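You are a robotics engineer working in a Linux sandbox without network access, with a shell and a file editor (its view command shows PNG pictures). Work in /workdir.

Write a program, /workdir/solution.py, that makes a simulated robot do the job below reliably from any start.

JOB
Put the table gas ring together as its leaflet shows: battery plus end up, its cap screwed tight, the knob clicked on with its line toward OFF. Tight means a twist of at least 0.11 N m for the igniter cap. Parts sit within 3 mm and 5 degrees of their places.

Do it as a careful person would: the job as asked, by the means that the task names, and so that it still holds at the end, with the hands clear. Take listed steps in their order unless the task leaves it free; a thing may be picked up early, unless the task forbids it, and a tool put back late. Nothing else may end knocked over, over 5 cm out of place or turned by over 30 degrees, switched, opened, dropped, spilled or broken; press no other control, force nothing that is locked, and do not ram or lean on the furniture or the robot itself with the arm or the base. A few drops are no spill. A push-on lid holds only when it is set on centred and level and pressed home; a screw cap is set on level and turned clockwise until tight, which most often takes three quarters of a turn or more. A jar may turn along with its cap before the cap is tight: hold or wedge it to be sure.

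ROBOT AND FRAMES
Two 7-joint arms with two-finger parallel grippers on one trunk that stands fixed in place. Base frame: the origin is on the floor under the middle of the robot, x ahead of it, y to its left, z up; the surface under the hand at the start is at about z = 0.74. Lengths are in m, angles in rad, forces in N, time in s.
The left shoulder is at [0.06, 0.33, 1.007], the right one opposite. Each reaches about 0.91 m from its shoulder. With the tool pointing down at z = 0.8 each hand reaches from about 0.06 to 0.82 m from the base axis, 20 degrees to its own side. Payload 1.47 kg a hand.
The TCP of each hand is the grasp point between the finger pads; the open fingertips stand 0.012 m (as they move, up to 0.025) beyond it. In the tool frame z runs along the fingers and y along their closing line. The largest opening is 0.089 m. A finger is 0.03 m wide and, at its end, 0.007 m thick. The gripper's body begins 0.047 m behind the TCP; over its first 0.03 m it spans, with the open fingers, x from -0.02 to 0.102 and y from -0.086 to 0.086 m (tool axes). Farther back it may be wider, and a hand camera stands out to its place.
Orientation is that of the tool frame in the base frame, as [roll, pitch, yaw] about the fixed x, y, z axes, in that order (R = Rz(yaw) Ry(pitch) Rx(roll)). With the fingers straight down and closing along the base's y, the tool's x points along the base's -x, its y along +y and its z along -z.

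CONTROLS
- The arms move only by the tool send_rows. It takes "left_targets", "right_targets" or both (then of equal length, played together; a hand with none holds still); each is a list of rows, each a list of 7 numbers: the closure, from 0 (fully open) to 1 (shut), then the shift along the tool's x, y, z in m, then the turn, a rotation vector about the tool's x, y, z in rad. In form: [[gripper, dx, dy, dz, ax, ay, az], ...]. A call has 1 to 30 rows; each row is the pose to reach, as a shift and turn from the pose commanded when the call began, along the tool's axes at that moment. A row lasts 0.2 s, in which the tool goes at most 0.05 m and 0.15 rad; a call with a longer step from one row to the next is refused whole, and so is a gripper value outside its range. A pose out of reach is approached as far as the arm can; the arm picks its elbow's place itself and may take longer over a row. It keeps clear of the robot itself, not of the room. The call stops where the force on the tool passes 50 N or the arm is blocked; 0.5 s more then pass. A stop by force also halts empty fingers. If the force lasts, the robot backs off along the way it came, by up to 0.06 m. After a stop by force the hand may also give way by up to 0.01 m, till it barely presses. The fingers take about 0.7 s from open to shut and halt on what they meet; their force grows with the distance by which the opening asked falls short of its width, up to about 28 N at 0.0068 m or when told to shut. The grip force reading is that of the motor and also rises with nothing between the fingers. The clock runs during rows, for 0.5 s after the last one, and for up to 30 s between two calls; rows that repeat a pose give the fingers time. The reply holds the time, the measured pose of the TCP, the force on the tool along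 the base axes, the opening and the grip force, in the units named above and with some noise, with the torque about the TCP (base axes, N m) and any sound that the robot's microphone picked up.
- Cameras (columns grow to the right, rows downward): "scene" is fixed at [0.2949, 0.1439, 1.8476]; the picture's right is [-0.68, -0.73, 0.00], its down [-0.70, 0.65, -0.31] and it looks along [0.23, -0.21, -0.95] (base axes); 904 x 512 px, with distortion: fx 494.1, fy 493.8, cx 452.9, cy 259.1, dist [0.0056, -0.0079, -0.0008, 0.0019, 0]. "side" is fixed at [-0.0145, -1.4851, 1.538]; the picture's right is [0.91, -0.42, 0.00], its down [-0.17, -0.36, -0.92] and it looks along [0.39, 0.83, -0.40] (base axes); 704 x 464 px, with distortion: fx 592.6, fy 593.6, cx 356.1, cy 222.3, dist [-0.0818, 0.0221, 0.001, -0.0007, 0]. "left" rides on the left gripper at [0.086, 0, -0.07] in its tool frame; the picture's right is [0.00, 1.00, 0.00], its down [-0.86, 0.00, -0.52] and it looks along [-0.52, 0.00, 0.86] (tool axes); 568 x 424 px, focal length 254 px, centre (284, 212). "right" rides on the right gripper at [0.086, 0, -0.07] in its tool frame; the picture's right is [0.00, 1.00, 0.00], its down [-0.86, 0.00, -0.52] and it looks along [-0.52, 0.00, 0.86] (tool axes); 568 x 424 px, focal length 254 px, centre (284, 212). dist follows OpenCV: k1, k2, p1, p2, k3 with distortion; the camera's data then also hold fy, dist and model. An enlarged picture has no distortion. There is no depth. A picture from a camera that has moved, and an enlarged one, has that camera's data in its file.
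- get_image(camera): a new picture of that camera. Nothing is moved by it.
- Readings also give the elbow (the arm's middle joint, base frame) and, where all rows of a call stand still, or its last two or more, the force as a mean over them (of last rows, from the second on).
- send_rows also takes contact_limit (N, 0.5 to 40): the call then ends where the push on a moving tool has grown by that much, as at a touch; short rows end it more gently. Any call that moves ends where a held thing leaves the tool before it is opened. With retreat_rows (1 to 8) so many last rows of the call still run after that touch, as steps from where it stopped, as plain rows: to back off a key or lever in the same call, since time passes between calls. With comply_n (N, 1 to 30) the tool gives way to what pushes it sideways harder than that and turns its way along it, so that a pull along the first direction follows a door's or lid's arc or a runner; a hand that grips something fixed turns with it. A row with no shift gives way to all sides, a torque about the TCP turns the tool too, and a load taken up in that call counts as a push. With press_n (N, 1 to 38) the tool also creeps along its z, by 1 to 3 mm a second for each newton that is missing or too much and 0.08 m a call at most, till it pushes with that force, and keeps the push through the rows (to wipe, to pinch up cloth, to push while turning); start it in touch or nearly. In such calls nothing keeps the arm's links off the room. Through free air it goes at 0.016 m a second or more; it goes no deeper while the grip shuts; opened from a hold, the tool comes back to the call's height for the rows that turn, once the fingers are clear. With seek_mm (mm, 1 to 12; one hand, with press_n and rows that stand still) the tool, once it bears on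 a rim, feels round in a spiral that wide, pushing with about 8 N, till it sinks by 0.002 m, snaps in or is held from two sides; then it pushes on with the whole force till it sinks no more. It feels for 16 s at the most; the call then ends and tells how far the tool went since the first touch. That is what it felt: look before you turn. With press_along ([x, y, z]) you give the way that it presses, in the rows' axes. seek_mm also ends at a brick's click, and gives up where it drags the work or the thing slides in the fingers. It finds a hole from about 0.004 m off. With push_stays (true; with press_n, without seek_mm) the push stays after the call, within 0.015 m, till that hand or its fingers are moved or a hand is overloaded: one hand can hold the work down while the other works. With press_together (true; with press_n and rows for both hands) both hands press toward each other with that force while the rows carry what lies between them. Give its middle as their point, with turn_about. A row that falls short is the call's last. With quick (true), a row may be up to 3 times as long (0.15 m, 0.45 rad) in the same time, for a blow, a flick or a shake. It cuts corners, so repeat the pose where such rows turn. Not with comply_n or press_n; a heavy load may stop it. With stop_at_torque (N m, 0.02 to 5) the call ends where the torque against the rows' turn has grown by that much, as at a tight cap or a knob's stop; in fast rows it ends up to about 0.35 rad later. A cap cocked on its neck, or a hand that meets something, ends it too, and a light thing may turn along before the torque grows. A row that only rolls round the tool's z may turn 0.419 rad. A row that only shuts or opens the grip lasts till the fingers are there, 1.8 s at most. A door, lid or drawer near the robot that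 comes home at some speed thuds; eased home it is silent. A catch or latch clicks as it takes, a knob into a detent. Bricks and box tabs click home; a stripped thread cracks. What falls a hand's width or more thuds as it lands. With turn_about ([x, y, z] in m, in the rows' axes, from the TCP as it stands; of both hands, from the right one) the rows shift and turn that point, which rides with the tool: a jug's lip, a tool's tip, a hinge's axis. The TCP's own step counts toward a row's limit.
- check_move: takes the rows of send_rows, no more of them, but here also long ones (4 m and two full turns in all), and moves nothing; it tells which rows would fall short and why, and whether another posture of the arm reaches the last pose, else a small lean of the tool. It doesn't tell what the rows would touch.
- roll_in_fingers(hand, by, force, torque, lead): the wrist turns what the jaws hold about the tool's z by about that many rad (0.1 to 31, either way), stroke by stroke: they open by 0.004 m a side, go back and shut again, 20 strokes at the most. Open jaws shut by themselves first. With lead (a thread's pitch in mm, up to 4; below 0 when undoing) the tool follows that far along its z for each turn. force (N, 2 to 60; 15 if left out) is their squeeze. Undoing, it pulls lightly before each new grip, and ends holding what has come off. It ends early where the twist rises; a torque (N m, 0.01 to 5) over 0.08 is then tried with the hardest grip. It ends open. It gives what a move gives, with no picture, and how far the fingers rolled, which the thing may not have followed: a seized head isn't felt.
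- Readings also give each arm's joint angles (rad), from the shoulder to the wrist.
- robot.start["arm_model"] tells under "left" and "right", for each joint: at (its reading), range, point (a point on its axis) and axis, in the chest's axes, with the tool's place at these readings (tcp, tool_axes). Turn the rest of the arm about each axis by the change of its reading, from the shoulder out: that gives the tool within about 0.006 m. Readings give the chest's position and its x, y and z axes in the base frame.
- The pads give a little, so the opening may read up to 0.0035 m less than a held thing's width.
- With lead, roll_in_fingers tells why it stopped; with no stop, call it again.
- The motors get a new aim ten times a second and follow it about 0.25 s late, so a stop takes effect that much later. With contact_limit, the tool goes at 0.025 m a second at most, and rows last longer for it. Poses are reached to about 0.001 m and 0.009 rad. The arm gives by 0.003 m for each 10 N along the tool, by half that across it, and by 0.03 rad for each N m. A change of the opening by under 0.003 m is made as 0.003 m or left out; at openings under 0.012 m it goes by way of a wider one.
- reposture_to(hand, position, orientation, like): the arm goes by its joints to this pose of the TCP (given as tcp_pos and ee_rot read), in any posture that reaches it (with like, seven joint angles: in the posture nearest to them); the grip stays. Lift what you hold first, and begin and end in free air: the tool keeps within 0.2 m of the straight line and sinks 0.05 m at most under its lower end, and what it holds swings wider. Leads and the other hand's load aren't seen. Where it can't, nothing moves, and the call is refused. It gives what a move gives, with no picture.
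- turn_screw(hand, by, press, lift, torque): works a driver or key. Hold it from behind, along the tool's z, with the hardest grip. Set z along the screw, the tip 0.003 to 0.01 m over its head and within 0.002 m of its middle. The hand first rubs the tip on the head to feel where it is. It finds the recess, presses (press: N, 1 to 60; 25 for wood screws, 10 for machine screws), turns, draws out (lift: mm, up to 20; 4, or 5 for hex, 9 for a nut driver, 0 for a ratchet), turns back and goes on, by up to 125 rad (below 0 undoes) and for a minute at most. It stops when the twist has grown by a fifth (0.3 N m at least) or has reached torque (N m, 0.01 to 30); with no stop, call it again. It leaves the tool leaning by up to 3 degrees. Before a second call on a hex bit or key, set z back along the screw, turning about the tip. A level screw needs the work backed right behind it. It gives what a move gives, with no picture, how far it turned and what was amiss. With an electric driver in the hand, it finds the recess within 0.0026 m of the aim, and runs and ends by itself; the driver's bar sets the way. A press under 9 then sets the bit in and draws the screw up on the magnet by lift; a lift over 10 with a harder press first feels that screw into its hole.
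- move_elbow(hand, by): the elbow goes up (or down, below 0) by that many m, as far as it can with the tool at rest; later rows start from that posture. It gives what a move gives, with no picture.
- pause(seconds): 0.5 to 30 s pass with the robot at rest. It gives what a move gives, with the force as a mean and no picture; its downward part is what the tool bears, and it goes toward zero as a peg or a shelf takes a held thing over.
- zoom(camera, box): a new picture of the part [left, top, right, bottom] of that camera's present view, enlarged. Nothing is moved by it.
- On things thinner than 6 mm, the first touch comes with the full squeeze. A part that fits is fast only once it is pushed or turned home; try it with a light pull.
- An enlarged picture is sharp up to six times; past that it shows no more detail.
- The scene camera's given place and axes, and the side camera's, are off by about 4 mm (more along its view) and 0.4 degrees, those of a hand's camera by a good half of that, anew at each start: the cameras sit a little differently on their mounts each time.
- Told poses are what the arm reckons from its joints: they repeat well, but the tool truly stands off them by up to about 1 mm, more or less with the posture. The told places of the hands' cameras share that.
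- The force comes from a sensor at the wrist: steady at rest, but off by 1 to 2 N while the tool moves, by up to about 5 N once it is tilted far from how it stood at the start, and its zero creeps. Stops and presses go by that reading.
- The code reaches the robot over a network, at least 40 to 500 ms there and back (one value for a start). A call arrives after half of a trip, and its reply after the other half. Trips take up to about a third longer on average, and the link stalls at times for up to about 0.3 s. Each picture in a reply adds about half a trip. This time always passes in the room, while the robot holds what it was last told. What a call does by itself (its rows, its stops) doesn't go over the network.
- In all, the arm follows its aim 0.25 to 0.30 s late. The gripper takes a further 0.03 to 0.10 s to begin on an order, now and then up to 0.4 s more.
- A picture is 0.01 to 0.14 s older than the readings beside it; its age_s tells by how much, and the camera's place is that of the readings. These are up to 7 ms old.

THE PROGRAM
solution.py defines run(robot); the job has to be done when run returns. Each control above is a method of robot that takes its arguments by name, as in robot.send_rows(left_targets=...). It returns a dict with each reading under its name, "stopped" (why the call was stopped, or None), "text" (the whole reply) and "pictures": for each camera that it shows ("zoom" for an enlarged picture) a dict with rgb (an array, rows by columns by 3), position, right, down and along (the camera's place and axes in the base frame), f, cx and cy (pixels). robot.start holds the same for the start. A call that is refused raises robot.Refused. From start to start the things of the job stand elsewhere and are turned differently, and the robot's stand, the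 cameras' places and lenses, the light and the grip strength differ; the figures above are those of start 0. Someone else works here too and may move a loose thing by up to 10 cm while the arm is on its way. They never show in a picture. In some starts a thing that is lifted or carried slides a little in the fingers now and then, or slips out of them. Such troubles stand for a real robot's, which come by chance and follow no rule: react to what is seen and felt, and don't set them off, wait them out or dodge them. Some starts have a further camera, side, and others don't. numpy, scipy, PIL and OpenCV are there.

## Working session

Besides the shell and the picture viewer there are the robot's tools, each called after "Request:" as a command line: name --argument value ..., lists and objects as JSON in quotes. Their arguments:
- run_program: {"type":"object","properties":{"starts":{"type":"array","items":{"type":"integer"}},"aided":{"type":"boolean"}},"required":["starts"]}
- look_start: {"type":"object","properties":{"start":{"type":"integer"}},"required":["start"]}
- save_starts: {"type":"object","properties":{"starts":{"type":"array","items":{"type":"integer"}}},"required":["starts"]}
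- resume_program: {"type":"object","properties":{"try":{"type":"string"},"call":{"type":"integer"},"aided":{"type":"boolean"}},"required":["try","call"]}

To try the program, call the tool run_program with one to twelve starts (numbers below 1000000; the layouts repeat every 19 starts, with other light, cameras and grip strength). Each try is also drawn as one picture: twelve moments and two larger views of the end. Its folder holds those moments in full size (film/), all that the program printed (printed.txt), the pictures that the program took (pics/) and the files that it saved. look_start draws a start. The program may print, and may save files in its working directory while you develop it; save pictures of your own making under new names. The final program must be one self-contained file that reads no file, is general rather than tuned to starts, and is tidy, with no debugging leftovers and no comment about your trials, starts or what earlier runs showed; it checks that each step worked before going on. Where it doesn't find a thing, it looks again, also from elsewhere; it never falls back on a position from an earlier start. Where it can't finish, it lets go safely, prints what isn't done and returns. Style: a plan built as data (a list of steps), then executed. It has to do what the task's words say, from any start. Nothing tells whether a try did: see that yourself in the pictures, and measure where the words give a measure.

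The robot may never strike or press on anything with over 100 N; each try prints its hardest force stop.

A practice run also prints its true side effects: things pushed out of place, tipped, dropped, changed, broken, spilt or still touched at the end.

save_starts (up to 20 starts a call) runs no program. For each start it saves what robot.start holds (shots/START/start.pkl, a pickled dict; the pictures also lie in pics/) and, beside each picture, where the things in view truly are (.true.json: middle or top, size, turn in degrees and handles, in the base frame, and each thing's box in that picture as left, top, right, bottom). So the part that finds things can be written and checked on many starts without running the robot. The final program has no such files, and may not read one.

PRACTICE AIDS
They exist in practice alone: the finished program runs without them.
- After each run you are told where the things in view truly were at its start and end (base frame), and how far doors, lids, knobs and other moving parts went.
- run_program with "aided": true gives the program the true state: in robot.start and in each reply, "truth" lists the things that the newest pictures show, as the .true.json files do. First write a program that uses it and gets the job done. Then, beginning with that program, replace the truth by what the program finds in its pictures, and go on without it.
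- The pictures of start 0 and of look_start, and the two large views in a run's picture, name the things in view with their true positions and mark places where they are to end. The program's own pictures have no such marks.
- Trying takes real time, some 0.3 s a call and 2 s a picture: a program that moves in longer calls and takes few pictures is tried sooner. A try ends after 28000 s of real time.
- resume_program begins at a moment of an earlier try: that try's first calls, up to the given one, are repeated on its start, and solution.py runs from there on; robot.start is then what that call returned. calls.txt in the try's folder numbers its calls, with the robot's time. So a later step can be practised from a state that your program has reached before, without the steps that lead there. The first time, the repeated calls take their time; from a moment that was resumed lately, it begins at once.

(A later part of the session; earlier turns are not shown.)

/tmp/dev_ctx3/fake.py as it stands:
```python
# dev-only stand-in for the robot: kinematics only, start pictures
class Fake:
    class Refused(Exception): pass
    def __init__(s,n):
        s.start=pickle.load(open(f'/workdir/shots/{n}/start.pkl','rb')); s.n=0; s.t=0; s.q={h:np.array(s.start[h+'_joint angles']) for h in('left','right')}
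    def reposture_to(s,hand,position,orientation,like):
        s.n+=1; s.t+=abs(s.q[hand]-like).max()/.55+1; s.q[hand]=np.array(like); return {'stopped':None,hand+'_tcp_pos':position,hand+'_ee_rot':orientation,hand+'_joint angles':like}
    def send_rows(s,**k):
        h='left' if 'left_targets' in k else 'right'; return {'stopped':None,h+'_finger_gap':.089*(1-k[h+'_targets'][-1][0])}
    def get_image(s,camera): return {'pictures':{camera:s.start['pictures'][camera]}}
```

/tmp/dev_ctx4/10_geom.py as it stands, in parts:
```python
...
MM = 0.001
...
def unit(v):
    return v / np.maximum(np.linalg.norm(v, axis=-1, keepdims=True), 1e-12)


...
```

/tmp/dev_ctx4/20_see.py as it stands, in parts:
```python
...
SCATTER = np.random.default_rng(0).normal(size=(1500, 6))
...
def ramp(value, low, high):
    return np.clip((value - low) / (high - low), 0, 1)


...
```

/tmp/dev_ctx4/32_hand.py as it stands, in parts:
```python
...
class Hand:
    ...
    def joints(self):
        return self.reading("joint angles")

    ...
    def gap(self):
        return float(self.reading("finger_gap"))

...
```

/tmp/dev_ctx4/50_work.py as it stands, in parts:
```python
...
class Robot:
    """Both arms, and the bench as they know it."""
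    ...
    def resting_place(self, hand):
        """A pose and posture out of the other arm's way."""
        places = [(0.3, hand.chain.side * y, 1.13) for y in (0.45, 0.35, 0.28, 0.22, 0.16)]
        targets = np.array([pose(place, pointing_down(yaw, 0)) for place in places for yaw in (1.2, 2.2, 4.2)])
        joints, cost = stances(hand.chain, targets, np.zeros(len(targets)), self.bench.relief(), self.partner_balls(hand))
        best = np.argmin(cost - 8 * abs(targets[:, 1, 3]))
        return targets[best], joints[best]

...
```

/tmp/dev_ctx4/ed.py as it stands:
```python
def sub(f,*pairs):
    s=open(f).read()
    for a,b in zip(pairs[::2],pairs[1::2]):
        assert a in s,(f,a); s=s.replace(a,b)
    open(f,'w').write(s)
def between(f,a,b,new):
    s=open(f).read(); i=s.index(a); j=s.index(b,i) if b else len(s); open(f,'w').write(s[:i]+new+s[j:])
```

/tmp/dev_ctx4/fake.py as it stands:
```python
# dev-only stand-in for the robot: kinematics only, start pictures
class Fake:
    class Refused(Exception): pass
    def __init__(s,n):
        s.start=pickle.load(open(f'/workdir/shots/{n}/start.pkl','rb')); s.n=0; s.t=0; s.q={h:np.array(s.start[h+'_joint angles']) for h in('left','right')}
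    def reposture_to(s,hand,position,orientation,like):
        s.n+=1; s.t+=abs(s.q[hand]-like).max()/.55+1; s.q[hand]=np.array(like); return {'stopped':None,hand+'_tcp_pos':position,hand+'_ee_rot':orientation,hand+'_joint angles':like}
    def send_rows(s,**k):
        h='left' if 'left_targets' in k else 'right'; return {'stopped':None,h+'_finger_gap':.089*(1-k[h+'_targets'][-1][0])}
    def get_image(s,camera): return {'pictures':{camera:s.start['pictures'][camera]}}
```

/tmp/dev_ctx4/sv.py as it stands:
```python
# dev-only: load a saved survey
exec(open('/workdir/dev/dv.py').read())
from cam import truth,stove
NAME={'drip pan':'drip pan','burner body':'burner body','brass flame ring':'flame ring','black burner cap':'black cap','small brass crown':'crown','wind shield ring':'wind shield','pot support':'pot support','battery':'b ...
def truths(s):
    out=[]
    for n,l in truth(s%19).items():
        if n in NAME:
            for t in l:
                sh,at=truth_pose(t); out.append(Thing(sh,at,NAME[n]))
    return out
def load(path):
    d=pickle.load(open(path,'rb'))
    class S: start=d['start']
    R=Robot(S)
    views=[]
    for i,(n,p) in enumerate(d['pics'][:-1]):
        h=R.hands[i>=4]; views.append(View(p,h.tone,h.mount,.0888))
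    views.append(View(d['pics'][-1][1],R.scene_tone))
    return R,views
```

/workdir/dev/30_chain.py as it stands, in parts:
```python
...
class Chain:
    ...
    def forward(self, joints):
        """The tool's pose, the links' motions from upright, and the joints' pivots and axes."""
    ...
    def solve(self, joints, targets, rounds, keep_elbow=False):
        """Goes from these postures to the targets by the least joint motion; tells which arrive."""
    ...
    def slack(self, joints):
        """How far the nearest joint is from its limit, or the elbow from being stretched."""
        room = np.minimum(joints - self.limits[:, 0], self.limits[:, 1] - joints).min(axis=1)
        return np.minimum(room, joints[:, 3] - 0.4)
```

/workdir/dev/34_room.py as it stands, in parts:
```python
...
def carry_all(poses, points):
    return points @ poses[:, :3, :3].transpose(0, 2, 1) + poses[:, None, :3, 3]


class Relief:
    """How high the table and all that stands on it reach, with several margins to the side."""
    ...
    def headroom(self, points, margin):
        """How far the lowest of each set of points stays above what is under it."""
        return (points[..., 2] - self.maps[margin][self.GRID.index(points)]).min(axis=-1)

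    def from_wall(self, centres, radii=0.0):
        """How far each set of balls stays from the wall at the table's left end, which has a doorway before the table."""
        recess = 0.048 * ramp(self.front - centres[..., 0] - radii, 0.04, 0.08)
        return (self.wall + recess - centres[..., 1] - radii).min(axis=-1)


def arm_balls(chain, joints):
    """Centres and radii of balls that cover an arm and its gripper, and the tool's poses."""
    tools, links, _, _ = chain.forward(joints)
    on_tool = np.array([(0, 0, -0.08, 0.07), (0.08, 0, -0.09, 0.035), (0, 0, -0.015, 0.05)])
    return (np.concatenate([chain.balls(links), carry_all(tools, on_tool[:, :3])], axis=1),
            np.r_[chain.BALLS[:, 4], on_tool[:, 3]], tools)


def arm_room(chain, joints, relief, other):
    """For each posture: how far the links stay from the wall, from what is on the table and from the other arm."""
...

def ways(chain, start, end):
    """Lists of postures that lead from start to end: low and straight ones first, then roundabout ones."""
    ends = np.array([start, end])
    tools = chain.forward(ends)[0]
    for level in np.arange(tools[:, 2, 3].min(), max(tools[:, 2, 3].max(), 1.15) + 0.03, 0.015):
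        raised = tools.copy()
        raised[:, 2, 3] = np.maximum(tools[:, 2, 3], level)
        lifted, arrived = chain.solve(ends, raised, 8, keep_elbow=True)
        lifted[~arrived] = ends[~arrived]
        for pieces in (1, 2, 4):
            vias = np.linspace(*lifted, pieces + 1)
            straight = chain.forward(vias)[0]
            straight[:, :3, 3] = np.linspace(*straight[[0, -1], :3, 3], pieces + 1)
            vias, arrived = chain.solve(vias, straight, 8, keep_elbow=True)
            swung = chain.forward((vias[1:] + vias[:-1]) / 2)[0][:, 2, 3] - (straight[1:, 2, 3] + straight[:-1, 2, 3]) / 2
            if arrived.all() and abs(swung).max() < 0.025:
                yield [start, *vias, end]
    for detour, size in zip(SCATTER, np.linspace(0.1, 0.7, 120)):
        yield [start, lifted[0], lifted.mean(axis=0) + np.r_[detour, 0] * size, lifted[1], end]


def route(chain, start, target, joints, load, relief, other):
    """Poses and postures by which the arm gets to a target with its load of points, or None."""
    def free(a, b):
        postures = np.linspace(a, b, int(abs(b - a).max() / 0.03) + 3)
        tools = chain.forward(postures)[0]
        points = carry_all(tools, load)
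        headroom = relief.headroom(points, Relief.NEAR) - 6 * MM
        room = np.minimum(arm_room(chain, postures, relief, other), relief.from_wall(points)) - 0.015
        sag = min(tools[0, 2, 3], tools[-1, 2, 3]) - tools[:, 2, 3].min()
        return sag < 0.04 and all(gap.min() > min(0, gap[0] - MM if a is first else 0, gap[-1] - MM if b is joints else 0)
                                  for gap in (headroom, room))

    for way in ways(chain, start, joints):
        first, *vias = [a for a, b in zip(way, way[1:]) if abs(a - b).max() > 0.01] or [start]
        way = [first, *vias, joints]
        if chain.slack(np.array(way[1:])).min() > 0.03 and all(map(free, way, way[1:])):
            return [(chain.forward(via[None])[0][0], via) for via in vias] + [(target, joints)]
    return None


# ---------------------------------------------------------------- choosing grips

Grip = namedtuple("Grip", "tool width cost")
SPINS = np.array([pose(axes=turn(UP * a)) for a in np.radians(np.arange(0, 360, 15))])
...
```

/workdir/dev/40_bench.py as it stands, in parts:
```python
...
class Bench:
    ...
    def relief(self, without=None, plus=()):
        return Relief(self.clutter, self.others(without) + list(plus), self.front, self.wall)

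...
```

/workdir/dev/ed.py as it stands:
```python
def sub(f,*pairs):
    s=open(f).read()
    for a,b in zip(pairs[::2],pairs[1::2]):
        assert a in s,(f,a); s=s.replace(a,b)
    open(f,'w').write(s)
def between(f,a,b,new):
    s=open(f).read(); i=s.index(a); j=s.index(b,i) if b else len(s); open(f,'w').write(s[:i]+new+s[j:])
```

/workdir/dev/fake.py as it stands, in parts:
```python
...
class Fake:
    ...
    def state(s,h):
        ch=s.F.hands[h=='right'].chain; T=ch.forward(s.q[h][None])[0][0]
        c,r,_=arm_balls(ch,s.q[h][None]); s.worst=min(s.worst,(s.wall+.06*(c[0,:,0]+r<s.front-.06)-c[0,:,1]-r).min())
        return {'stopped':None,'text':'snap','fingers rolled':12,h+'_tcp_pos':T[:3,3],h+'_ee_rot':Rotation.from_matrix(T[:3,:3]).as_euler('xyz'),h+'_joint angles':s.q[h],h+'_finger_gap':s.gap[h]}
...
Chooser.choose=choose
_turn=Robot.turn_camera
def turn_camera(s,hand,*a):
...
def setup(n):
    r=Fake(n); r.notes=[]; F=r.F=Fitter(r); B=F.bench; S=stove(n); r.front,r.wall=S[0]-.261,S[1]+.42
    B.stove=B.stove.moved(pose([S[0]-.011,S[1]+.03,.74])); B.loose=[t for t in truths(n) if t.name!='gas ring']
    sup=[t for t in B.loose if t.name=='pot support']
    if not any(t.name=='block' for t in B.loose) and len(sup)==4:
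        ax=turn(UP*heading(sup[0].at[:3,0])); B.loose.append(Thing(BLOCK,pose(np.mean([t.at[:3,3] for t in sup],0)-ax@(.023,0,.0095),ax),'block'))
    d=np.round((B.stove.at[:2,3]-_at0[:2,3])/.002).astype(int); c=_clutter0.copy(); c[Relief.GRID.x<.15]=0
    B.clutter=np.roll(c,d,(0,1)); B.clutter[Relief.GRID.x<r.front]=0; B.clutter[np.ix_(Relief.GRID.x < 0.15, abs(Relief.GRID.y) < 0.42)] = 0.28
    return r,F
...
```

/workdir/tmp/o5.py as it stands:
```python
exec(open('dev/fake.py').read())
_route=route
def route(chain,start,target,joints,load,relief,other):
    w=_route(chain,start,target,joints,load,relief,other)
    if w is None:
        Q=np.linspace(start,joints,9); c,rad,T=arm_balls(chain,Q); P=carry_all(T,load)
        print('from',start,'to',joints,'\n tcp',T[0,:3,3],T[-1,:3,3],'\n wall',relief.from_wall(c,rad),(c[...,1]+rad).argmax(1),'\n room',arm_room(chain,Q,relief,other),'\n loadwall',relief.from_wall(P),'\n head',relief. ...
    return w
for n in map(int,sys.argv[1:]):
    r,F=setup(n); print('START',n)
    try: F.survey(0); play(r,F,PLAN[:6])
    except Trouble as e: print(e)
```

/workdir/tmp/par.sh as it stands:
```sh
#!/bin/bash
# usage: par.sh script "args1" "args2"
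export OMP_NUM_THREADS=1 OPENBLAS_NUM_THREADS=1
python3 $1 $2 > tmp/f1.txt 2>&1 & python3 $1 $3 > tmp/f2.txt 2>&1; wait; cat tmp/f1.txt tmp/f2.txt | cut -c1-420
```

```bash
cd /workdir && python3 - <<'E'
exec(open('dev/ed.py').read())
between('dev/34_room.py','def ways(chain','\n\n# ---------------------------------------------------------------- choosing grips','''def ways(chain, start, end):
    """Lists of postures that lead from start to end: low and straight ones first, then roundabout ones."""
    ends = np.array([start, end])
    tools = chain.forward(ends)[0]
    for level in np.arange(tools[:, 2, 3].min(), max(tools[:, 2, 3].max(), 1.15) + 0.03, 0.015):
        raised = tools.copy()
        raised[:, 2, 3] = np.maximum(tools[:, 2, 3], level)
        lifted, arrived = chain.solve(ends, raised, 8, keep_elbow=True)
        lifted[~arrived] = ends[~arrived]
        for pieces in (1, 2, 4):
            vias = np.linspace(*lifted, pieces + 1)
            straight = chain.forward(vias)[0]
            straight[:, :3, 3] = np.linspace(*straight[[0, -1], :3, 3], pieces + 1)
            vias, arrived = chain.solve(vias, straight, 8, keep_elbow=True)
            swung = chain.forward((vias[1:] + vias[:-1]) / 2)[0][:, 2, 3] - (straight[1:, 2, 3] + straight[:-1, 2, 3]) / 2
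            if arrived.all() and abs(swung).max() < 0.025:
                yield [start, *vias, end]
    sizes, nudges = np.linspace(0.04, 0.55, 50)[:, None], np.c_[SCATTER[:100], np.zeros(100)]
    outs, ins = start + sizes * (nudges[:50] + end - start), end + sizes * (nudges[50:] + start - end)
    yield from sorted(([start, a, b, end] for a in outs for b in ins), key=lambda way: np.linalg.norm(np.diff(way, axis=0), axis=1).sum())


def route(chain, start, target, joints, load, relief, other):
    """Poses and postures by which the arm gets to a target with its load of points, or None."""
    def gaps(postures):
        """How far the load stays above things, and the load and the arm from all else, beyond their margins."""
        tools = chain.forward(postures)[0]
        points = carry_all(tools, load)
        return np.c_[relief.headroom(points, Relief.NEAR) - 6 * MM, relief.from_wall(points) - 0.015,
                     arm_room(chain, postures, relief, other) - 0.015], tools[:, 2, 3]

    @lru_cache(maxsize=None)
    def free(a, b):
        a, b = np.array(a), np.array(b)
        along, heights = gaps(np.linspace(a, b, int(abs(b - a).max() / 0.03) + 3))
        least = np.minimum(at_ends.min(axis=0) - 2 * MM, 0)
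        least[0] = min([0] + [gap[0] - MM for gap, end in zip(at_ends, (start, joints)) if min(abs(a - end).max(), abs(b - end).max()) == 0])
        return (along > least).all() and heights.min() > min(heights[[0, -1]]) - 0.04 and chain.slack(b[None])[0] > 0.03

    at_ends = gaps(np.array([start, joints]))[0]
    for way in ways(chain, start, joints):
        vias = [a for a, b in zip(way[1:], way[2:]) if min(abs(a - b).max(), abs(a - start).max()) > 0.01]
        stops = list(map(tuple, [start, *vias, joints]))
        if free(*stops[:2]) and free(*stops[-2:]) and all(map(free, stops, stops[1:])):
            return [(chain.forward(via[None])[0][0], via) for via in vias] + [(target, joints)]
    return None
''')
sub('dev/30_chain.py','''        """How far the nearest joint is from its limit, or the elbow from being stretched."""
        room = np.minimum(joints - self.limits[:, 0], self.limits[:, 1] - joints).min(axis=1)
        return np.minimum(room, joints[:, 3] - 0.4)''','''        """How far the nearest joint is from its limit, the elbow from being stretched or the upper arm from leaning far back."""
        room = np.minimum(joints - self.limits[:, 0], self.limits[:, 1] - joints).min(axis=1)
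        return np.min([room, joints[:, 3] - 0.4, joints[:, 1] + 1.0], axis=0)''')
sub('dev/fake.py','''_turn=Robot.turn_camera''','''_follow=Robot.follow
def follow(s,hand,way):
    if way and hand.held:
        z=max(at[2,3] for at,_ in way)
        if z>1.0: s.robot.notes.append(f'(high {z:.2f})')
    _follow(s,hand,way)
Robot.follow=follow
_turn=Robot.turn_camera''')
E
tmp/par.sh dev/fake.py "0 1 2 3 4 5 6 7 8 9" "10 11 12 13 14 15 16 17 18"
```

```text
0 21s t565 wall-0.008 room0.036 pan:l1.4/10 body:r0.1/0 ring:r1.0/0 cap:r1.3/0 crow:r3.6/29 shie:l1.8/0 supp:r1.9/18 supp:r1.2/18 supp:r0.6/3 supp:r0.4/3 batt:r0.6/0 cap:l5.1/45 (high 1.01) knob:l0.6/0
1 16s t552 wall-0.004 room0.042 pan:l1.5/10 body:r0.7/0 ring:l0.9/0 cap:l1.1/0 crow:r1.4/0 shie:l1.8/0 supp:r1.3/18 supp:r0.5/3 supp:r0.3/3 supp:r0.4/3 batt:r0.2/0 cap:l4.5/30 knob:r0.8/0
2 19s t540 wall-0.008 room0.009 pan:l1.5/10 body:r0.5/0 ring:r1.1/0 cap:r1.8/0 crow:r1.1/0 shie:l2.6/15 supp:r1.2/18 supp:r0.6/3 supp:r0.3/3 supp:r0.4/3 batt:r0.3/0 cap:r4.0/45 knob:r1.1/0
3 18s t529 wall-0.010 room0.036 pan:l1.7/10 body:r0.3/0 ring:r1.1/0 cap:r1.7/0 crow:l0.9/0 shie:l1.5/0 supp:r1.3/18 supp:r0.6/3 supp:r0.3/3 supp:r0.4/3 batt:l0.3/0 cap:l4.7/45 (high 1.06) knob:l0.7/0
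4 43s t575 wall-0.002 room0.011 pan:r1.5/10 body:l0.2/0 ring:r1.1/0 cap:r1.4/0 crow:r1.9/14 shie:l2.2/15 supp:r0.6/3 supp:r0.4/3 supp:r0.4/3 supp:r0.4/3 batt:r0.4/0 cap*:l4.3/14 cap:r3.6/45 knob:r1.2/0
5 18s t569 wall-0.006 room0.043 pan:l1.4/10 body:r0.7/0 ring:l1.6/0 cap:l1.2/0 crow:l1.5/0 shie:l1.9/0 supp:l1.4/18 supp:r2.7/32 supp:r2.2/18 supp:r0.8/3 batt:l0.3/0 cap:l3.8/45 knob:l0.6/0
6 19s t550 wall-0.006 room0.036 pan:l1.5/10 body:l0.1/0 ring:r1.5/0 cap:r1.7/0 crow:r0.8/0 shie:l3.3/0 supp:l0.5/3 supp:r0.6/3 supp:r0.3/3 supp:r0.4/3 batt:l0.6/0 cap:l4.3/30 knob:r1.9/0
7 23s t566 wall-0.008 room0.040 pan:l1.4/10 body:r0.3/0 ring:r1.8/14 cap:l1.2/0 crow:r1.1/0 shie:l2.2/0 supp:r1.2/18 supp:r0.6/3 supp:r0.5/3 supp:r0.4/3 batt:r0.6/0 cap:r4.0/45 knob:r1.5/0
8 92s t569 wall-0.006 room0.051 pan:l1.6/10 body:l0.1/0 ring:r1.6/0 cap:r1.7/0 crow:l1.0/0 shie:l1.7/0 supp:l1.2/18 supp:r2.2/18 (high 1.03) supp:r2.7/32 supp:r0.8/3 batt:l0.3/0 cap*:l3.6/0 cap:r3.8/45 knob:r0.9/0
9 7s t73 wall-0.008 room0.040 pan:r1.5/10 body:r0.3/0 !!burner body: the left hand has no free way !!!the left hand has no free way
10 18s t529 wall-0.004 room0.027 pan:l1.4/10 body:l0.1/0 ring:r1.1/0 cap:l1.0/0 crow:r1.1/0 shie:r1.6/0 supp:l1.1/18 supp:r0.6/3 supp:r0.3/3 supp:r0.4/3 batt:r0.4/0 cap:r4.1/45 (high 1.17) knob:l0.9/0
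11 86s t566 wall0.000 room0.066 pan:l1.3/10 body:r4.2/44 ring:r1.8/14 cap:r2.3/15 crow:l0.9/0 shie:l1.4/0 supp:l1.1/18 supp:l2.3/32 supp:r3.1/32 supp:r0.8/3 batt:l1.2/14 cap*:l4.7/14 cap:r3.4/45 knob:l0.6/0
12 18s t505 wall0.006 room0.017 pan:l1.3/10 body:l0.1/0 ring:l1.0/0 cap:r1.1/0 crow:r1.7/0 shie:l1.9/15 supp:l0.4/3 supp:l0.4/3 supp:r0.3/3 supp:r0.4/3 batt:r0.4/0 cap:r3.5/45 knob:l0.6/0
13 62s t531 wall-0.012 room0.043 pan:l1.8/10 body:l0.3/0 ring:r1.7/0 cap:r1.3/0 crow:r0.9/0 shie:l1.8/0 supp:l0.4/3 supp:l0.4/3 supp:r0.6/3 supp:r0.3/3 batt:r0.5/0 cap*:l4.5/14 cap:l3.8/45 knob:l0.6/0
14 89s t555 wall-0.004 room0.021 pan:l1.4/10 body:l0.1/0 ring:r1.2/0 cap:r1.0/0 crow:r0.9/0 shie:l3.0/15 supp:r1.3/18 supp:r0.6/3 supp:r0.3/3 supp:r0.4/3 batt:r0.3/0 cap*:l4.3/14 cap:l3.8/45 knob:r3.1/15
15 18s t524 wall-0.010 room0.026 pan:l1.4/10 body:l0.8/14 ring:l1.0/0 cap:r1.4/0 crow:r1.8/0 shie:l2.2/15 supp:l0.5/3 supp:r1.0/3 supp:r0.6/3 supp:r0.4/3 batt:l1.5/14 cap:l4.1/30 knob:r1.1/0
16 18s t568 wall-0.002 room0.060 pan:l1.4/10 body:l0.5/0 ring:r3.3/29 cap:l1.0/0 crow:r4.1/29 shie:l1.3/0 supp:l1.2/18 supp:l1.4/18 supp:l2.3/32 supp:r0.5/3 batt:l0.6/0 cap:r3.5/45 knob:r0.8/0
17 33s t606 wall-0.008 room0.028 pan:r1.4/10 body:l0.2/0 ring:l1.5/0 cap:r1.6/0 crow:r1.2/0 shie:l2.4/0 supp:l1.3/18 supp:r0.6/3 supp:r0.4/3 supp:r0.4/3 batt:l1.0/0 cap*:l4.1/14 cap:r4.0/45 knob:l0.6/0
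18 16s t534 wall0.000 room0.046 pan:l1.3/10 body:l0.1/0 ring:r1.6/0 cap:l1.0/0 crow:r1.9/14 shie:l1.4/0 supp:l1.5/18 supp:l2.3/32 supp:r2.6/32 supp:r0.6/3 batt:r0.2/0 cap:l3.6/45 knob:l0.6/0
```

```bash
cd /workdir && tmp/par.sh tmp/o5.py "9" "" ; cat > tmp/o6.py <<'E'
exec(open('dev/fake.py').read())
for n in range(19):
    r,F=setup(n); print(n,[(F.rests[h][0][:3,3].round(2).tolist(),F.rests[h][1].round(1).tolist()) for h in F.hands])
E
python3 tmp/o6.py | head -10
```

```text
START 9
from [-0.522 -0.868  0.5    2.136  0.384  1.792  0.964] to [ 0.713  0.758 -1.     1.006  0.874  1.809  1.018] 
 tcp [0.3  0.22 1.13] [0.636 0.139 1.041] 
 wall [ 0.097  0.04  -0.013 -0.05  -0.067 -0.061 -0.03   0.027  0.085] [2 2 2 8 8 8 8 8 2] 
 room [ 0.079  0.04  -0.013 -0.05  -0.067 -0.061 -0.03   0.027  0.071] 
 loadwall [0.099 0.084 0.063 0.044 0.034 0.036 0.054 0.093 0.158] 
 head [0.378 0.414 0.436 0.399 0.384 0.394 0.357 0.32  0.218]
from [ 0.662  0.865 -1.     1.141  1.115  1.832  0.876] to [-0.522 -0.868  0.5    2.136  0.384  1.792  0.964] 
 tcp [0.635 0.138 0.963] [0.3  0.22 1.13] 
 wall [ 0.077  0.006 -0.042 -0.067 -0.071 -0.054 -0.017  0.036  0.097] [8 8 8 8 8 8 2 2 2] 
 room [ 0.038  0.006 -0.042 -0.067 -0.071 -0.054 -0.017  0.036  0.079] 
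 loadwall [0.148 0.098 0.067 0.047 0.044 0.055 0.07  0.086 0.099] 
 head [0.138 0.223 0.296 0.343 0.373 0.391 0.42  0.406 0.378]
0 [([0.3, 0.22, 1.13], [-0.5, -0.9, 0.5, 2.1, 0.4, 1.8, -2.0]), ([0.3, -0.45, 1.13], [-0.5, -0.7, 0.0, 2.2, 0.0, 1.7, 0.5])]
1 [([0.3, 0.35, 1.13], [-0.1, -0.8, 0.0, 2.2, 0.0, 1.7, -2.0]), ([0.3, -0.45, 1.13], [-0.5, -0.7, 0.0, 2.2, 0.0, 1.7, -1.5])]
2 [([0.3, 0.22, 1.13], [-0.5, -0.9, 0.5, 2.1, 0.4, 1.8, 1.0]), ([0.3, -0.45, 1.13], [-0.5, -0.7, 0.0, 2.2, 0.0, 1.7, -1.5])]
3 [([0.3, 0.35, 1.13], [-0.1, -0.8, 0.0, 2.2, -0.0, 1.7, -1.0]), ([0.3, -0.45, 1.13], [-0.5, -0.7, 0.0, 2.2, 0.0, 1.7, -1.5])]
4 [([0.3, 0.22, 1.13], [-0.5, -0.9, 0.5, 2.1, 0.4, 1.8, 1.0]), ([0.3, -0.45, 1.13], [-0.5, -0.7, 0.0, 2.2, 0.0, 1.7, 0.5])]
5 [([0.3, 0.35, 1.13], [-0.1, -0.8, 0.0, 2.2, -0.0, 1.7, -1.0]), ([0.3, -0.45, 1.13], [-0.5, -0.7, 0.0, 2.2, 0.0, 1.7, -1.5])]
6 [([0.3, 0.35, 1.13], [-0.1, -0.8, 0.0, 2.2, -0.0, 1.7, -2.0]), ([0.3, -0.45, 1.13], [-0.5, -0.7, 0.0, 2.2, 0.0, 1.7, 1.5])]
7 [([0.3, 0.22, 1.13], [-0.5, -0.9, 0.5, 2.1, 0.4, 1.8, -1.0]), ([0.3, -0.45, 1.13], [-0.5, -0.7, 0.0, 2.2, -0.0, 1.7, -1.5])]
8 [([0.3, 0.35, 1.13], [-0.1, -0.8, 0.0, 2.2, -0.0, 1.7, -1.0]), ([0.3, -0.45, 1.13], [-0.5, -0.7, 0.0, 2.2, 0.0, 1.7, -1.5])]
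9 [([0.3, 0.22, 1.13], [-0.5, -0.9, 0.5, 2.1, 0.4, 1.8, 1.0]), ([0.3, -0.45, 1.13], [-0.5, -0.7, 0.0, 2.2, 0.0, 1.7, -1.5])]
```

```bash
cd /workdir && python3 - <<'E'
exec(open('dev/ed.py').read())
between('dev/34_room.py','def ways(chain','\n\n# ---------------------------------------------------------------- choosing grips','''def straight_ways(chain, start, end):
    """Lists of postures that take the tool up, straight across and down again, the lowest first."""
    ends = np.array([start, end])
    tools = chain.forward(ends)[0]
    for level in np.arange(tools[:, 2, 3].min(), max(tools[:, 2, 3].max(), 1.15) + 0.03, 0.015):
        raised = tools.copy()
        raised[:, 2, 3] = np.maximum(tools[:, 2, 3], level)
        lifted, arrived = chain.solve(ends, raised, 8, keep_elbow=True)
        lifted[~arrived] = ends[~arrived]
        for pieces in (1, 2, 4):
            vias = np.linspace(*lifted, pieces + 1)
            straight = chain.forward(vias)[0]
            straight[:, :3, 3] = np.linspace(*straight[[0, -1], :3, 3], pieces + 1)
            vias, arrived = chain.solve(vias, straight, 8, keep_elbow=True)
            swung = chain.forward((vias[1:] + vias[:-1]) / 2)[0][:, 2, 3] - (straight[1:, 2, 3] + straight[:-1, 2, 3]) / 2
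            if arrived.all() and abs(swung).max() < 0.025:
                yield [start, *(via for via in vias if abs(via - ends).max(axis=1).min() > 0.01), end]


def roundabout_way(start, end, free):
    """Grows a tree of free moves from either end till the two meet; gives the shortened way, or None."""
    trees, scatter = ([[start]], [[end]]), np.random.default_rng(0)
    for k in range(900):
        wish = start + scatter.uniform() * (end - start) + scatter.normal(0, 0.55, 7)
        branch = min(trees[k % 2], key=lambda branch: np.linalg.norm(branch[-1] - wish))
        step = branch[-1] + unit(wish - branch[-1]) * scatter.uniform(0.1, 0.6)
        if not free(branch[-1], step):
            continue
        trees[k % 2].append(branch + [step])
        opposite = min(trees[1 - k % 2], key=lambda branch: np.linalg.norm(branch[-1] - step))
        if free(step, opposite[-1]):
            rest, way = (branch + [step] + opposite[::-1])[::1 - 2 * (k % 2)], []
            while len(rest) > 1:
                way.append(rest[0])
                rest = rest[next((n for n in range(len(rest) - 1, 1, -1) if free(rest[0], rest[n])), 1):]
            return way + rest
    return None


def route(chain, start, target, joints, load, relief, other):
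    """Poses and postures by which the arm gets to a target with its load of points, or None."""
    def gaps(postures):
        """By how much more than their margins the load clears the things and the wall, and the arm clears all."""
        tools = chain.forward(postures)[0]
        points = carry_all(tools, load)
        return np.c_[relief.headroom(points, Relief.NEAR) - 6 * MM, relief.from_wall(points) - 0.015,
                     arm_room(chain, postures, relief, other) - 0.015], tools[:, 2, 3]

    def free(a, b):
        """Whether this move keeps the margins, or at least comes no nearer than the arm is at the route's ends."""
        along, heights = gaps(np.linspace(a, b, int(abs(b - a).max() / 0.03) + 3))
        least = np.minimum(at_ends.min(axis=0) - 2 * MM, 0)
        least[0] = min([0] + [gap[0] - MM for gap, end in zip(at_ends, (start, joints)) if end is a or end is b])
        return (along > least).all() and heights.min() > heights[[0, -1]].min() - 0.04 and chain.slack(b[None])[0] > 0.03

    at_ends = gaps(np.array([start, joints]))[0]
    way = next((way for way in straight_ways(chain, start, joints) if all(map(free, way, way[1:]))), None)
    way = way or roundabout_way(start, joints, free)
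    return way and [(chain.forward(via[None])[0][0], via) for via in way[1:-1]] + [(target, joints)]
''')
sub('dev/50_work.py','''        places = [(0.3, hand.chain.side * y, 1.13) for y in (0.45, 0.35, 0.28, 0.22, 0.16)]''','''        places = [(x, hand.chain.side * y, 1.13) for x in (0.3, 0.34, 0.38) for y in (0.45, 0.35, 0.28, 0.22, 0.16)]''',
'''np.argmin(cost - 8 * abs(targets[:, 1, 3]))''','''np.argmin(cost - 6 * abs(targets[:, 1, 3]) + 3 * targets[:, 0, 3] + 2 * abs(joints[:, 2]))''')
sub('dev/fake.py','''_turn=Robot.turn_camera''','''_rw=roundabout_way
def roundabout_way(*a):
    t=time.time(); w=_rw(*a); NOTES.append(f'(rrt {len(w) if w else None} {time.time()-t:.0f}s)'); return w
NOTES=[]
_turn=Robot.turn_camera''','r.notes=[]; F','NOTES.clear(); r.notes=NOTES; F')
E
python3 tmp/o6.py | head -6;  tmp/par.sh dev/fake.py "0 1 2 3 4 5 6 7 8 9" "10 11 12 13 14 15 16 17 18" | cut -c1-330
```

```text
0 [([0.38, 0.22, 1.13], [-0.4, -0.5, 0.5, 2.0, 0.2, 1.6, -1.9]), ([0.34, -0.45, 1.13], [-0.4, -0.6, 0.0, 2.1, 0.0, 1.6, 0.5])]
1 [([0.3, 0.35, 1.13], [-0.1, -0.8, 0.0, 2.2, 0.0, 1.7, -2.0]), ([0.34, -0.45, 1.13], [-0.4, -0.6, 0.0, 2.1, 0.0, 1.6, -1.5])]
2 [([0.38, 0.22, 1.13], [-0.4, -0.5, 0.5, 2.0, 0.2, 1.6, -1.9]), ([0.34, -0.45, 1.13], [-0.4, -0.6, 0.0, 2.1, 0.0, 1.6, -1.5])]
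3 [([0.3, 0.35, 1.13], [-0.1, -0.8, 0.0, 2.2, -0.0, 1.7, -1.0]), ([0.34, -0.45, 1.13], [-0.4, -0.6, 0.0, 2.1, 0.0, 1.6, -1.5])]
4 [([0.38, 0.22, 1.13], [-0.4, -0.5, 0.5, 2.0, 0.2, 1.6, -1.9]), ([0.34, -0.45, 1.13], [-0.4, -0.6, 0.0, 2.1, 0.0, 1.6, 0.5])]
5 [([0.38, 0.35, 1.13], [-0.1, -0.5, 0.0, 2.0, -0.0, 1.6, -1.0]), ([0.34, -0.45, 1.13], [-0.4, -0.6, 0.0, 2.1, 0.0, 1.6, -1.5])]
0 19s t545 wall-0.008 room0.042 pan:l1.4/10 (rrt 3 0s) body:r0.1/0 ring:r1.0/0 cap:r1.3/0 crow:r3.6/29 (rrt 3 0s) shie:l1.8/0 (rrt 3 0s) (high 1.04) supp:r1.9/18 supp:r1.2/18 (rrt 4 0s) supp:r0.6/3 (rrt 3 0s) supp:r0.4/3 (rrt 4 0s) batt:r0.6/0 cap:l5.1/45 (rrt 4 0s) knob:l0.6/0 (rrt 3 0s)
1 17s t542 wall-0.004 room0.050 (rrt 3 0s) pan:l1.5/10 (rrt 3 0s) (rrt 3 0s) body:r0.7/0 ring:l0.9/0 cap:l1.1/0 crow:r1.4/0 shie:l1.8/0 supp:r1.3/18 supp:r0.5/3 supp:r0.3/3 (rrt 4 0s) supp:r0.4/3 (rrt 3 0s) batt:r0.2/0 cap:l4.5/30 knob:r0.8/0 (rrt 3 0s) (rrt 3 0s)
2 19s t564 wall-0.008 room0.009 (rrt 3 0s) pan:l1.4/10 (rrt 3 0s) body:r0.5/0 ring:r1.1/0 cap:r1.8/0 crow:r1.1/0 shie:l2.6/15 (rrt 3 0s) supp:r1.2/18 supp:r0.9/3 (rrt 3 0s) supp:r0.7/3 (rrt 4 0s) supp:r0.3/3 batt:r0.3/0 cap:r4.0/45 knob:r1.1/0 (rrt 3 0s)
3 19s t523 wall-0.010 room0.036 pan:l1.7/10 (rrt 3 0s) (rrt 4 0s) body:r0.3/0 ring:r1.1/0 cap:r1.7/0 crow:l0.9/0 shie:l1.5/0 supp:r1.3/18 supp:r0.6/3 supp:r0.3/3 (rrt 3 0s) supp:r0.4/3 (rrt 3 0s) batt:l0.3/0 cap:l4.7/45 (rrt 3 0s) (rrt 3 0s) knob:l0.7/0
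4 20s t552 wall-0.002 room-0.003 (rrt 4 0s) pan:l1.5/10 (rrt 3 0s) (rrt 3 0s) body:l0.2/0 (rrt 3 0s) ring:r1.1/0 (rrt 4 0s) cap:r1.4/0 (rrt 4 0s) crow:r1.9/14 shie:l2.2/15 supp:l1.4/18 supp:r0.7/3 supp:r0.4/3 supp:r0.3/3 batt:l0.6/0 (rrt 3 0s) cap:r4.6/30 (rrt 4 0s) (high 1.00) knob:r1.1/0 (rrt 4 0s) (rrt 4 0s) (rrt 3 0s)
5 21s t554 wall-0.006 room0.043 pan:l1.4/10 body:r0.7/0 (rrt 4 0s) ring:l1.6/0 (rrt 2 0s) cap:l1.2/0 crow:l1.5/0 shie:l1.9/0 supp:l1.4/18 supp:r2.7/32 supp:r2.2/18 supp:r0.8/3 batt:l0.3/0 cap:l3.8/45 knob:l0.6/0
6 18s t502 wall-0.006 room0.030 pan:l1.5/10 (rrt 4 0s) body:l0.1/0 ring:r1.5/0 cap:r1.9/0 crow:r0.8/0 shie:l3.3/0 supp:l0.5/3 supp:l1.2/18 supp:r0.7/3 supp:r0.3/3 batt:l0.6/0 cap:l4.3/30 knob:r1.9/0
7 20s t554 wall-0.008 room0.042 (rrt 3 0s) pan:l1.4/10 (rrt 3 0s) body:r0.3/0 ring:r1.8/14 cap:l1.2/0 crow:r1.1/0 (rrt 3 0s) shie:l2.2/0 supp:r1.2/18 (rrt 3 0s) supp:r0.9/3 (rrt 3 0s) supp:r0.7/3 (rrt 4 0s) supp:r0.3/3 batt:r0.6/0 cap:r4.0/45 knob:r1.5/0 (rrt 4 0s) (rrt 4 0s) (rrt 3 0s)
8 93s t560 wall-0.006 room0.044 pan:l1.6/10 body:l0.1/0 ring:r1.6/0 cap:l1.7/0 crow:l1.0/0 shie:l1.7/0 supp:l1.2/18 supp:r2.2/18 (high 1.04) supp:r2.7/32 supp:r0.8/3 batt:l0.3/0 cap*:l3.6/0 cap:r3.8/45 knob:r0.9/0
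9 47s t591 wall-0.008 room0.035 (rrt 3 0s) pan:l1.6/10 (rrt 3 0s) body:r0.3/0 ring:r1.6/0 cap:r1.4/0 crow:r1.3/0 shie:l3.0/0 supp:r1.3/18 (rrt 3 0s) supp:r0.9/3 (rrt 3 0s) supp:r0.6/3 (rrt 4 0s) supp:r0.3/3 batt:r0.6/0 cap*:l5.9/0 cap:l3.5/45 knob:l0.6/0
10 20s t508 wall-0.004 room0.025 pan:l1.4/10 body:l0.1/0 ring:r1.1/0 (rrt 4 0s) cap:l1.0/0 crow:r1.1/0 shie:l1.9/15 supp:l1.1/18 supp:r0.6/3 supp:r0.3/3 (rrt 4 0s) supp:r0.4/3 (rrt 4 0s) batt:r0.3/0 cap:r3.7/45 (rrt 4 0s) (high 1.00) knob:r1.2/0 (rrt 3 0s) (rrt 3 0s)
11 91s t558 wall0.000 room0.066 pan:l1.3/10 body:r4.2/44 (rrt 3 0s) ring:r1.8/14 cap:r2.3/15 crow:l0.9/0 shie:l1.4/0 supp:l1.1/18 supp:l2.3/32 supp:r3.1/32 supp:r0.8/3 batt:l1.2/14 cap*:l4.7/14 cap:r3.4/45 knob:l0.6/0
12 19s t503 wall0.006 room0.025 pan:l1.3/10 body:l0.1/0 ring:l1.0/0 cap:r1.0/0 (rrt 4 0s) crow:r1.7/0 (rrt 4 0s) (rrt 4 0s) shie:l1.9/15 supp:l0.4/3 supp:l0.5/3 supp:r0.6/3 supp:r0.3/3 batt:r0.4/0 cap:r3.5/45 knob:l0.7/0
13 63s t528 wall-0.012 room0.034 pan:l1.8/10 body:l0.3/0 ring:r1.7/0 (rrt 4 0s) cap:r1.3/0 (rrt 4 0s) (rrt 4 0s) crow:r1.0/0 (rrt 3 0s) (rrt 4 0s) shie:l1.8/0 (rrt 4 1s) supp:l0.4/3 (rrt 4 0s) supp:l0.4/3 supp:r0.6/3 supp:r0.3/3 (rrt 3 0s) batt:r0.5/0 (rrt 3 0s) cap*:l4.5/14 cap:l3.8/45 (rrt 3 0s) (rrt 3 0s) knob:l0.6/0
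14 90s t547 wall-0.004 room0.021 pan:l1.4/10 (rrt 4 0s) body:l0.1/0 ring:r1.2/0 cap:r1.0/0 crow:r0.9/0 shie:l3.0/15 supp:r1.3/18 supp:r0.6/3 supp:r0.3/3 (rrt 3 0s) supp:r0.4/3 (rrt 3 0s) batt:r0.3/0 (rrt 3 0s) cap*:l4.3/14 cap:l3.8/45 knob:r3.1/15
15 18s t496 wall-0.010 room0.025 pan:l1.4/10 body:l0.7/14 ring:l1.0/0 cap:r1.0/0 crow:r1.4/0 shie:l2.2/15 supp:l0.5/3 supp:r0.6/3 supp:r0.3/3 supp:r0.4/3 batt:r1.4/15 (rrt 3 0s) (rrt 3 0s) cap:l4.2/30 knob:r1.1/0
16 17s t557 wall-0.002 room0.060 pan:l1.4/10 body:l0.5/0 ring:r3.3/29 cap:l1.0/0 crow:r4.1/29 shie:l1.3/0 supp:l1.2/18 supp:l1.4/18 supp:l2.3/32 supp:r0.5/3 batt:l0.6/0 cap:r3.5/45 knob:r0.8/0
17 33s t592 wall-0.008 room0.011 (rrt 4 0s) pan:l1.7/10 (rrt 3 0s) body:l0.2/0 ring:l1.6/0 cap:r1.6/0 (rrt 3 0s) crow:r1.2/0 (rrt 6 0s) shie:l2.5/0 (rrt 4 0s) supp:l1.3/18 supp:r0.6/3 (rrt 4 0s) supp:r0.4/3 supp:r0.4/3 batt:l1.0/0 (rrt 2 0s) cap*:l4.1/14 cap:r4.0/45 knob:l0.6/0 (rrt 5 0s) (rrt 4 0s) (rrt 3 0s)
18 14s t548 wall0.000 room0.044 pan:l1.3/10 body:l0.1/0 ring:r1.6/0 (rrt 3 0s) cap:l1.0/0 crow:r1.9/14 shie:l1.4/0 supp:l1.5/18 supp:l2.3/32 supp:r2.6/32 supp:r0.6/3 batt:r0.2/0 cap:l3.6/45 knob:l0.6/0
```

```bash
cd /workdir && python3 - <<'E'
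exec(open('dev/ed.py').read())
sub('dev/fake.py','''c,r,_=arm_balls(ch,s.q[h][None]); s.worst=min(s.worst,(s.wall+.06*(c[0,:,0]+r<s.front-.06)-c[0,:,1]-r).min())''','''c,r,_=arm_balls(ch,s.q[h][None]); g=s.wall+.048*ramp(s.front-c[0,:,0]-r,.04,.08)-c[0,:,1]-r; s.worst=min(s.worst,g.min())
        if g.min()<.018 and (not s.notes or 'ball' not in s.notes[-1]): s.notes.append(f'(ball{g.argmin()} {g.min():.3f} {sys._getframe(1).f_code.co_name[:4]})')''',
"NOTES.append(f'(rrt {len(w) if w else None} {time.time()-t:.0f}s)'); return w","NOTES.extend(['(rrt failed)']*(w is None)); return w")
E
tmp/par.sh dev/fake.py "2 4" "17 14" | cut -c1-430
```

```text
2 17s t564 wall-0.008 room0.025 pan:l1.4/10 body:r0.5/0 ring:r1.1/0 cap:r1.8/0 crow:r1.1/0 shie:l2.6/15 supp:r1.2/18 supp:r0.9/3 supp:r0.7/3 supp:r0.3/3 batt:r0.3/0 cap:r4.0/45 knob:r1.1/0
4 18s t552 wall-0.002 room0.018 pan:l1.5/10 body:l0.2/0 ring:r1.1/0 cap:r1.4/0 crow:r1.9/14 shie:l2.2/15 supp:l1.4/18 supp:r0.7/3 supp:r0.4/3 supp:r0.3/3 batt:l0.6/0 cap:r4.6/30 (high 1.00) knob:r1.1/0
17 33s t592 wall-0.008 room0.020 pan:l1.7/10 body:l0.2/0 ring:l1.6/0 cap:r1.6/0 crow:r1.2/0 shie:l2.5/0 supp:l1.3/18 supp:r0.6/3 supp:r0.4/3 supp:r0.4/3 batt:l1.0/0 cap*:l4.1/14 cap:r4.0/45 knob:l0.6/0
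14 82s t547 wall-0.004 room0.021 pan:l1.4/10 body:l0.1/0 ring:r1.2/0 cap:r1.0/0 crow:r0.9/0 shie:l3.0/15 supp:r1.3/18 supp:r0.6/3 supp:r0.3/3 supp:r0.4/3 batt:r0.3/0 cap*:l4.3/14 cap:l3.8/45 knob:r3.1/15
```

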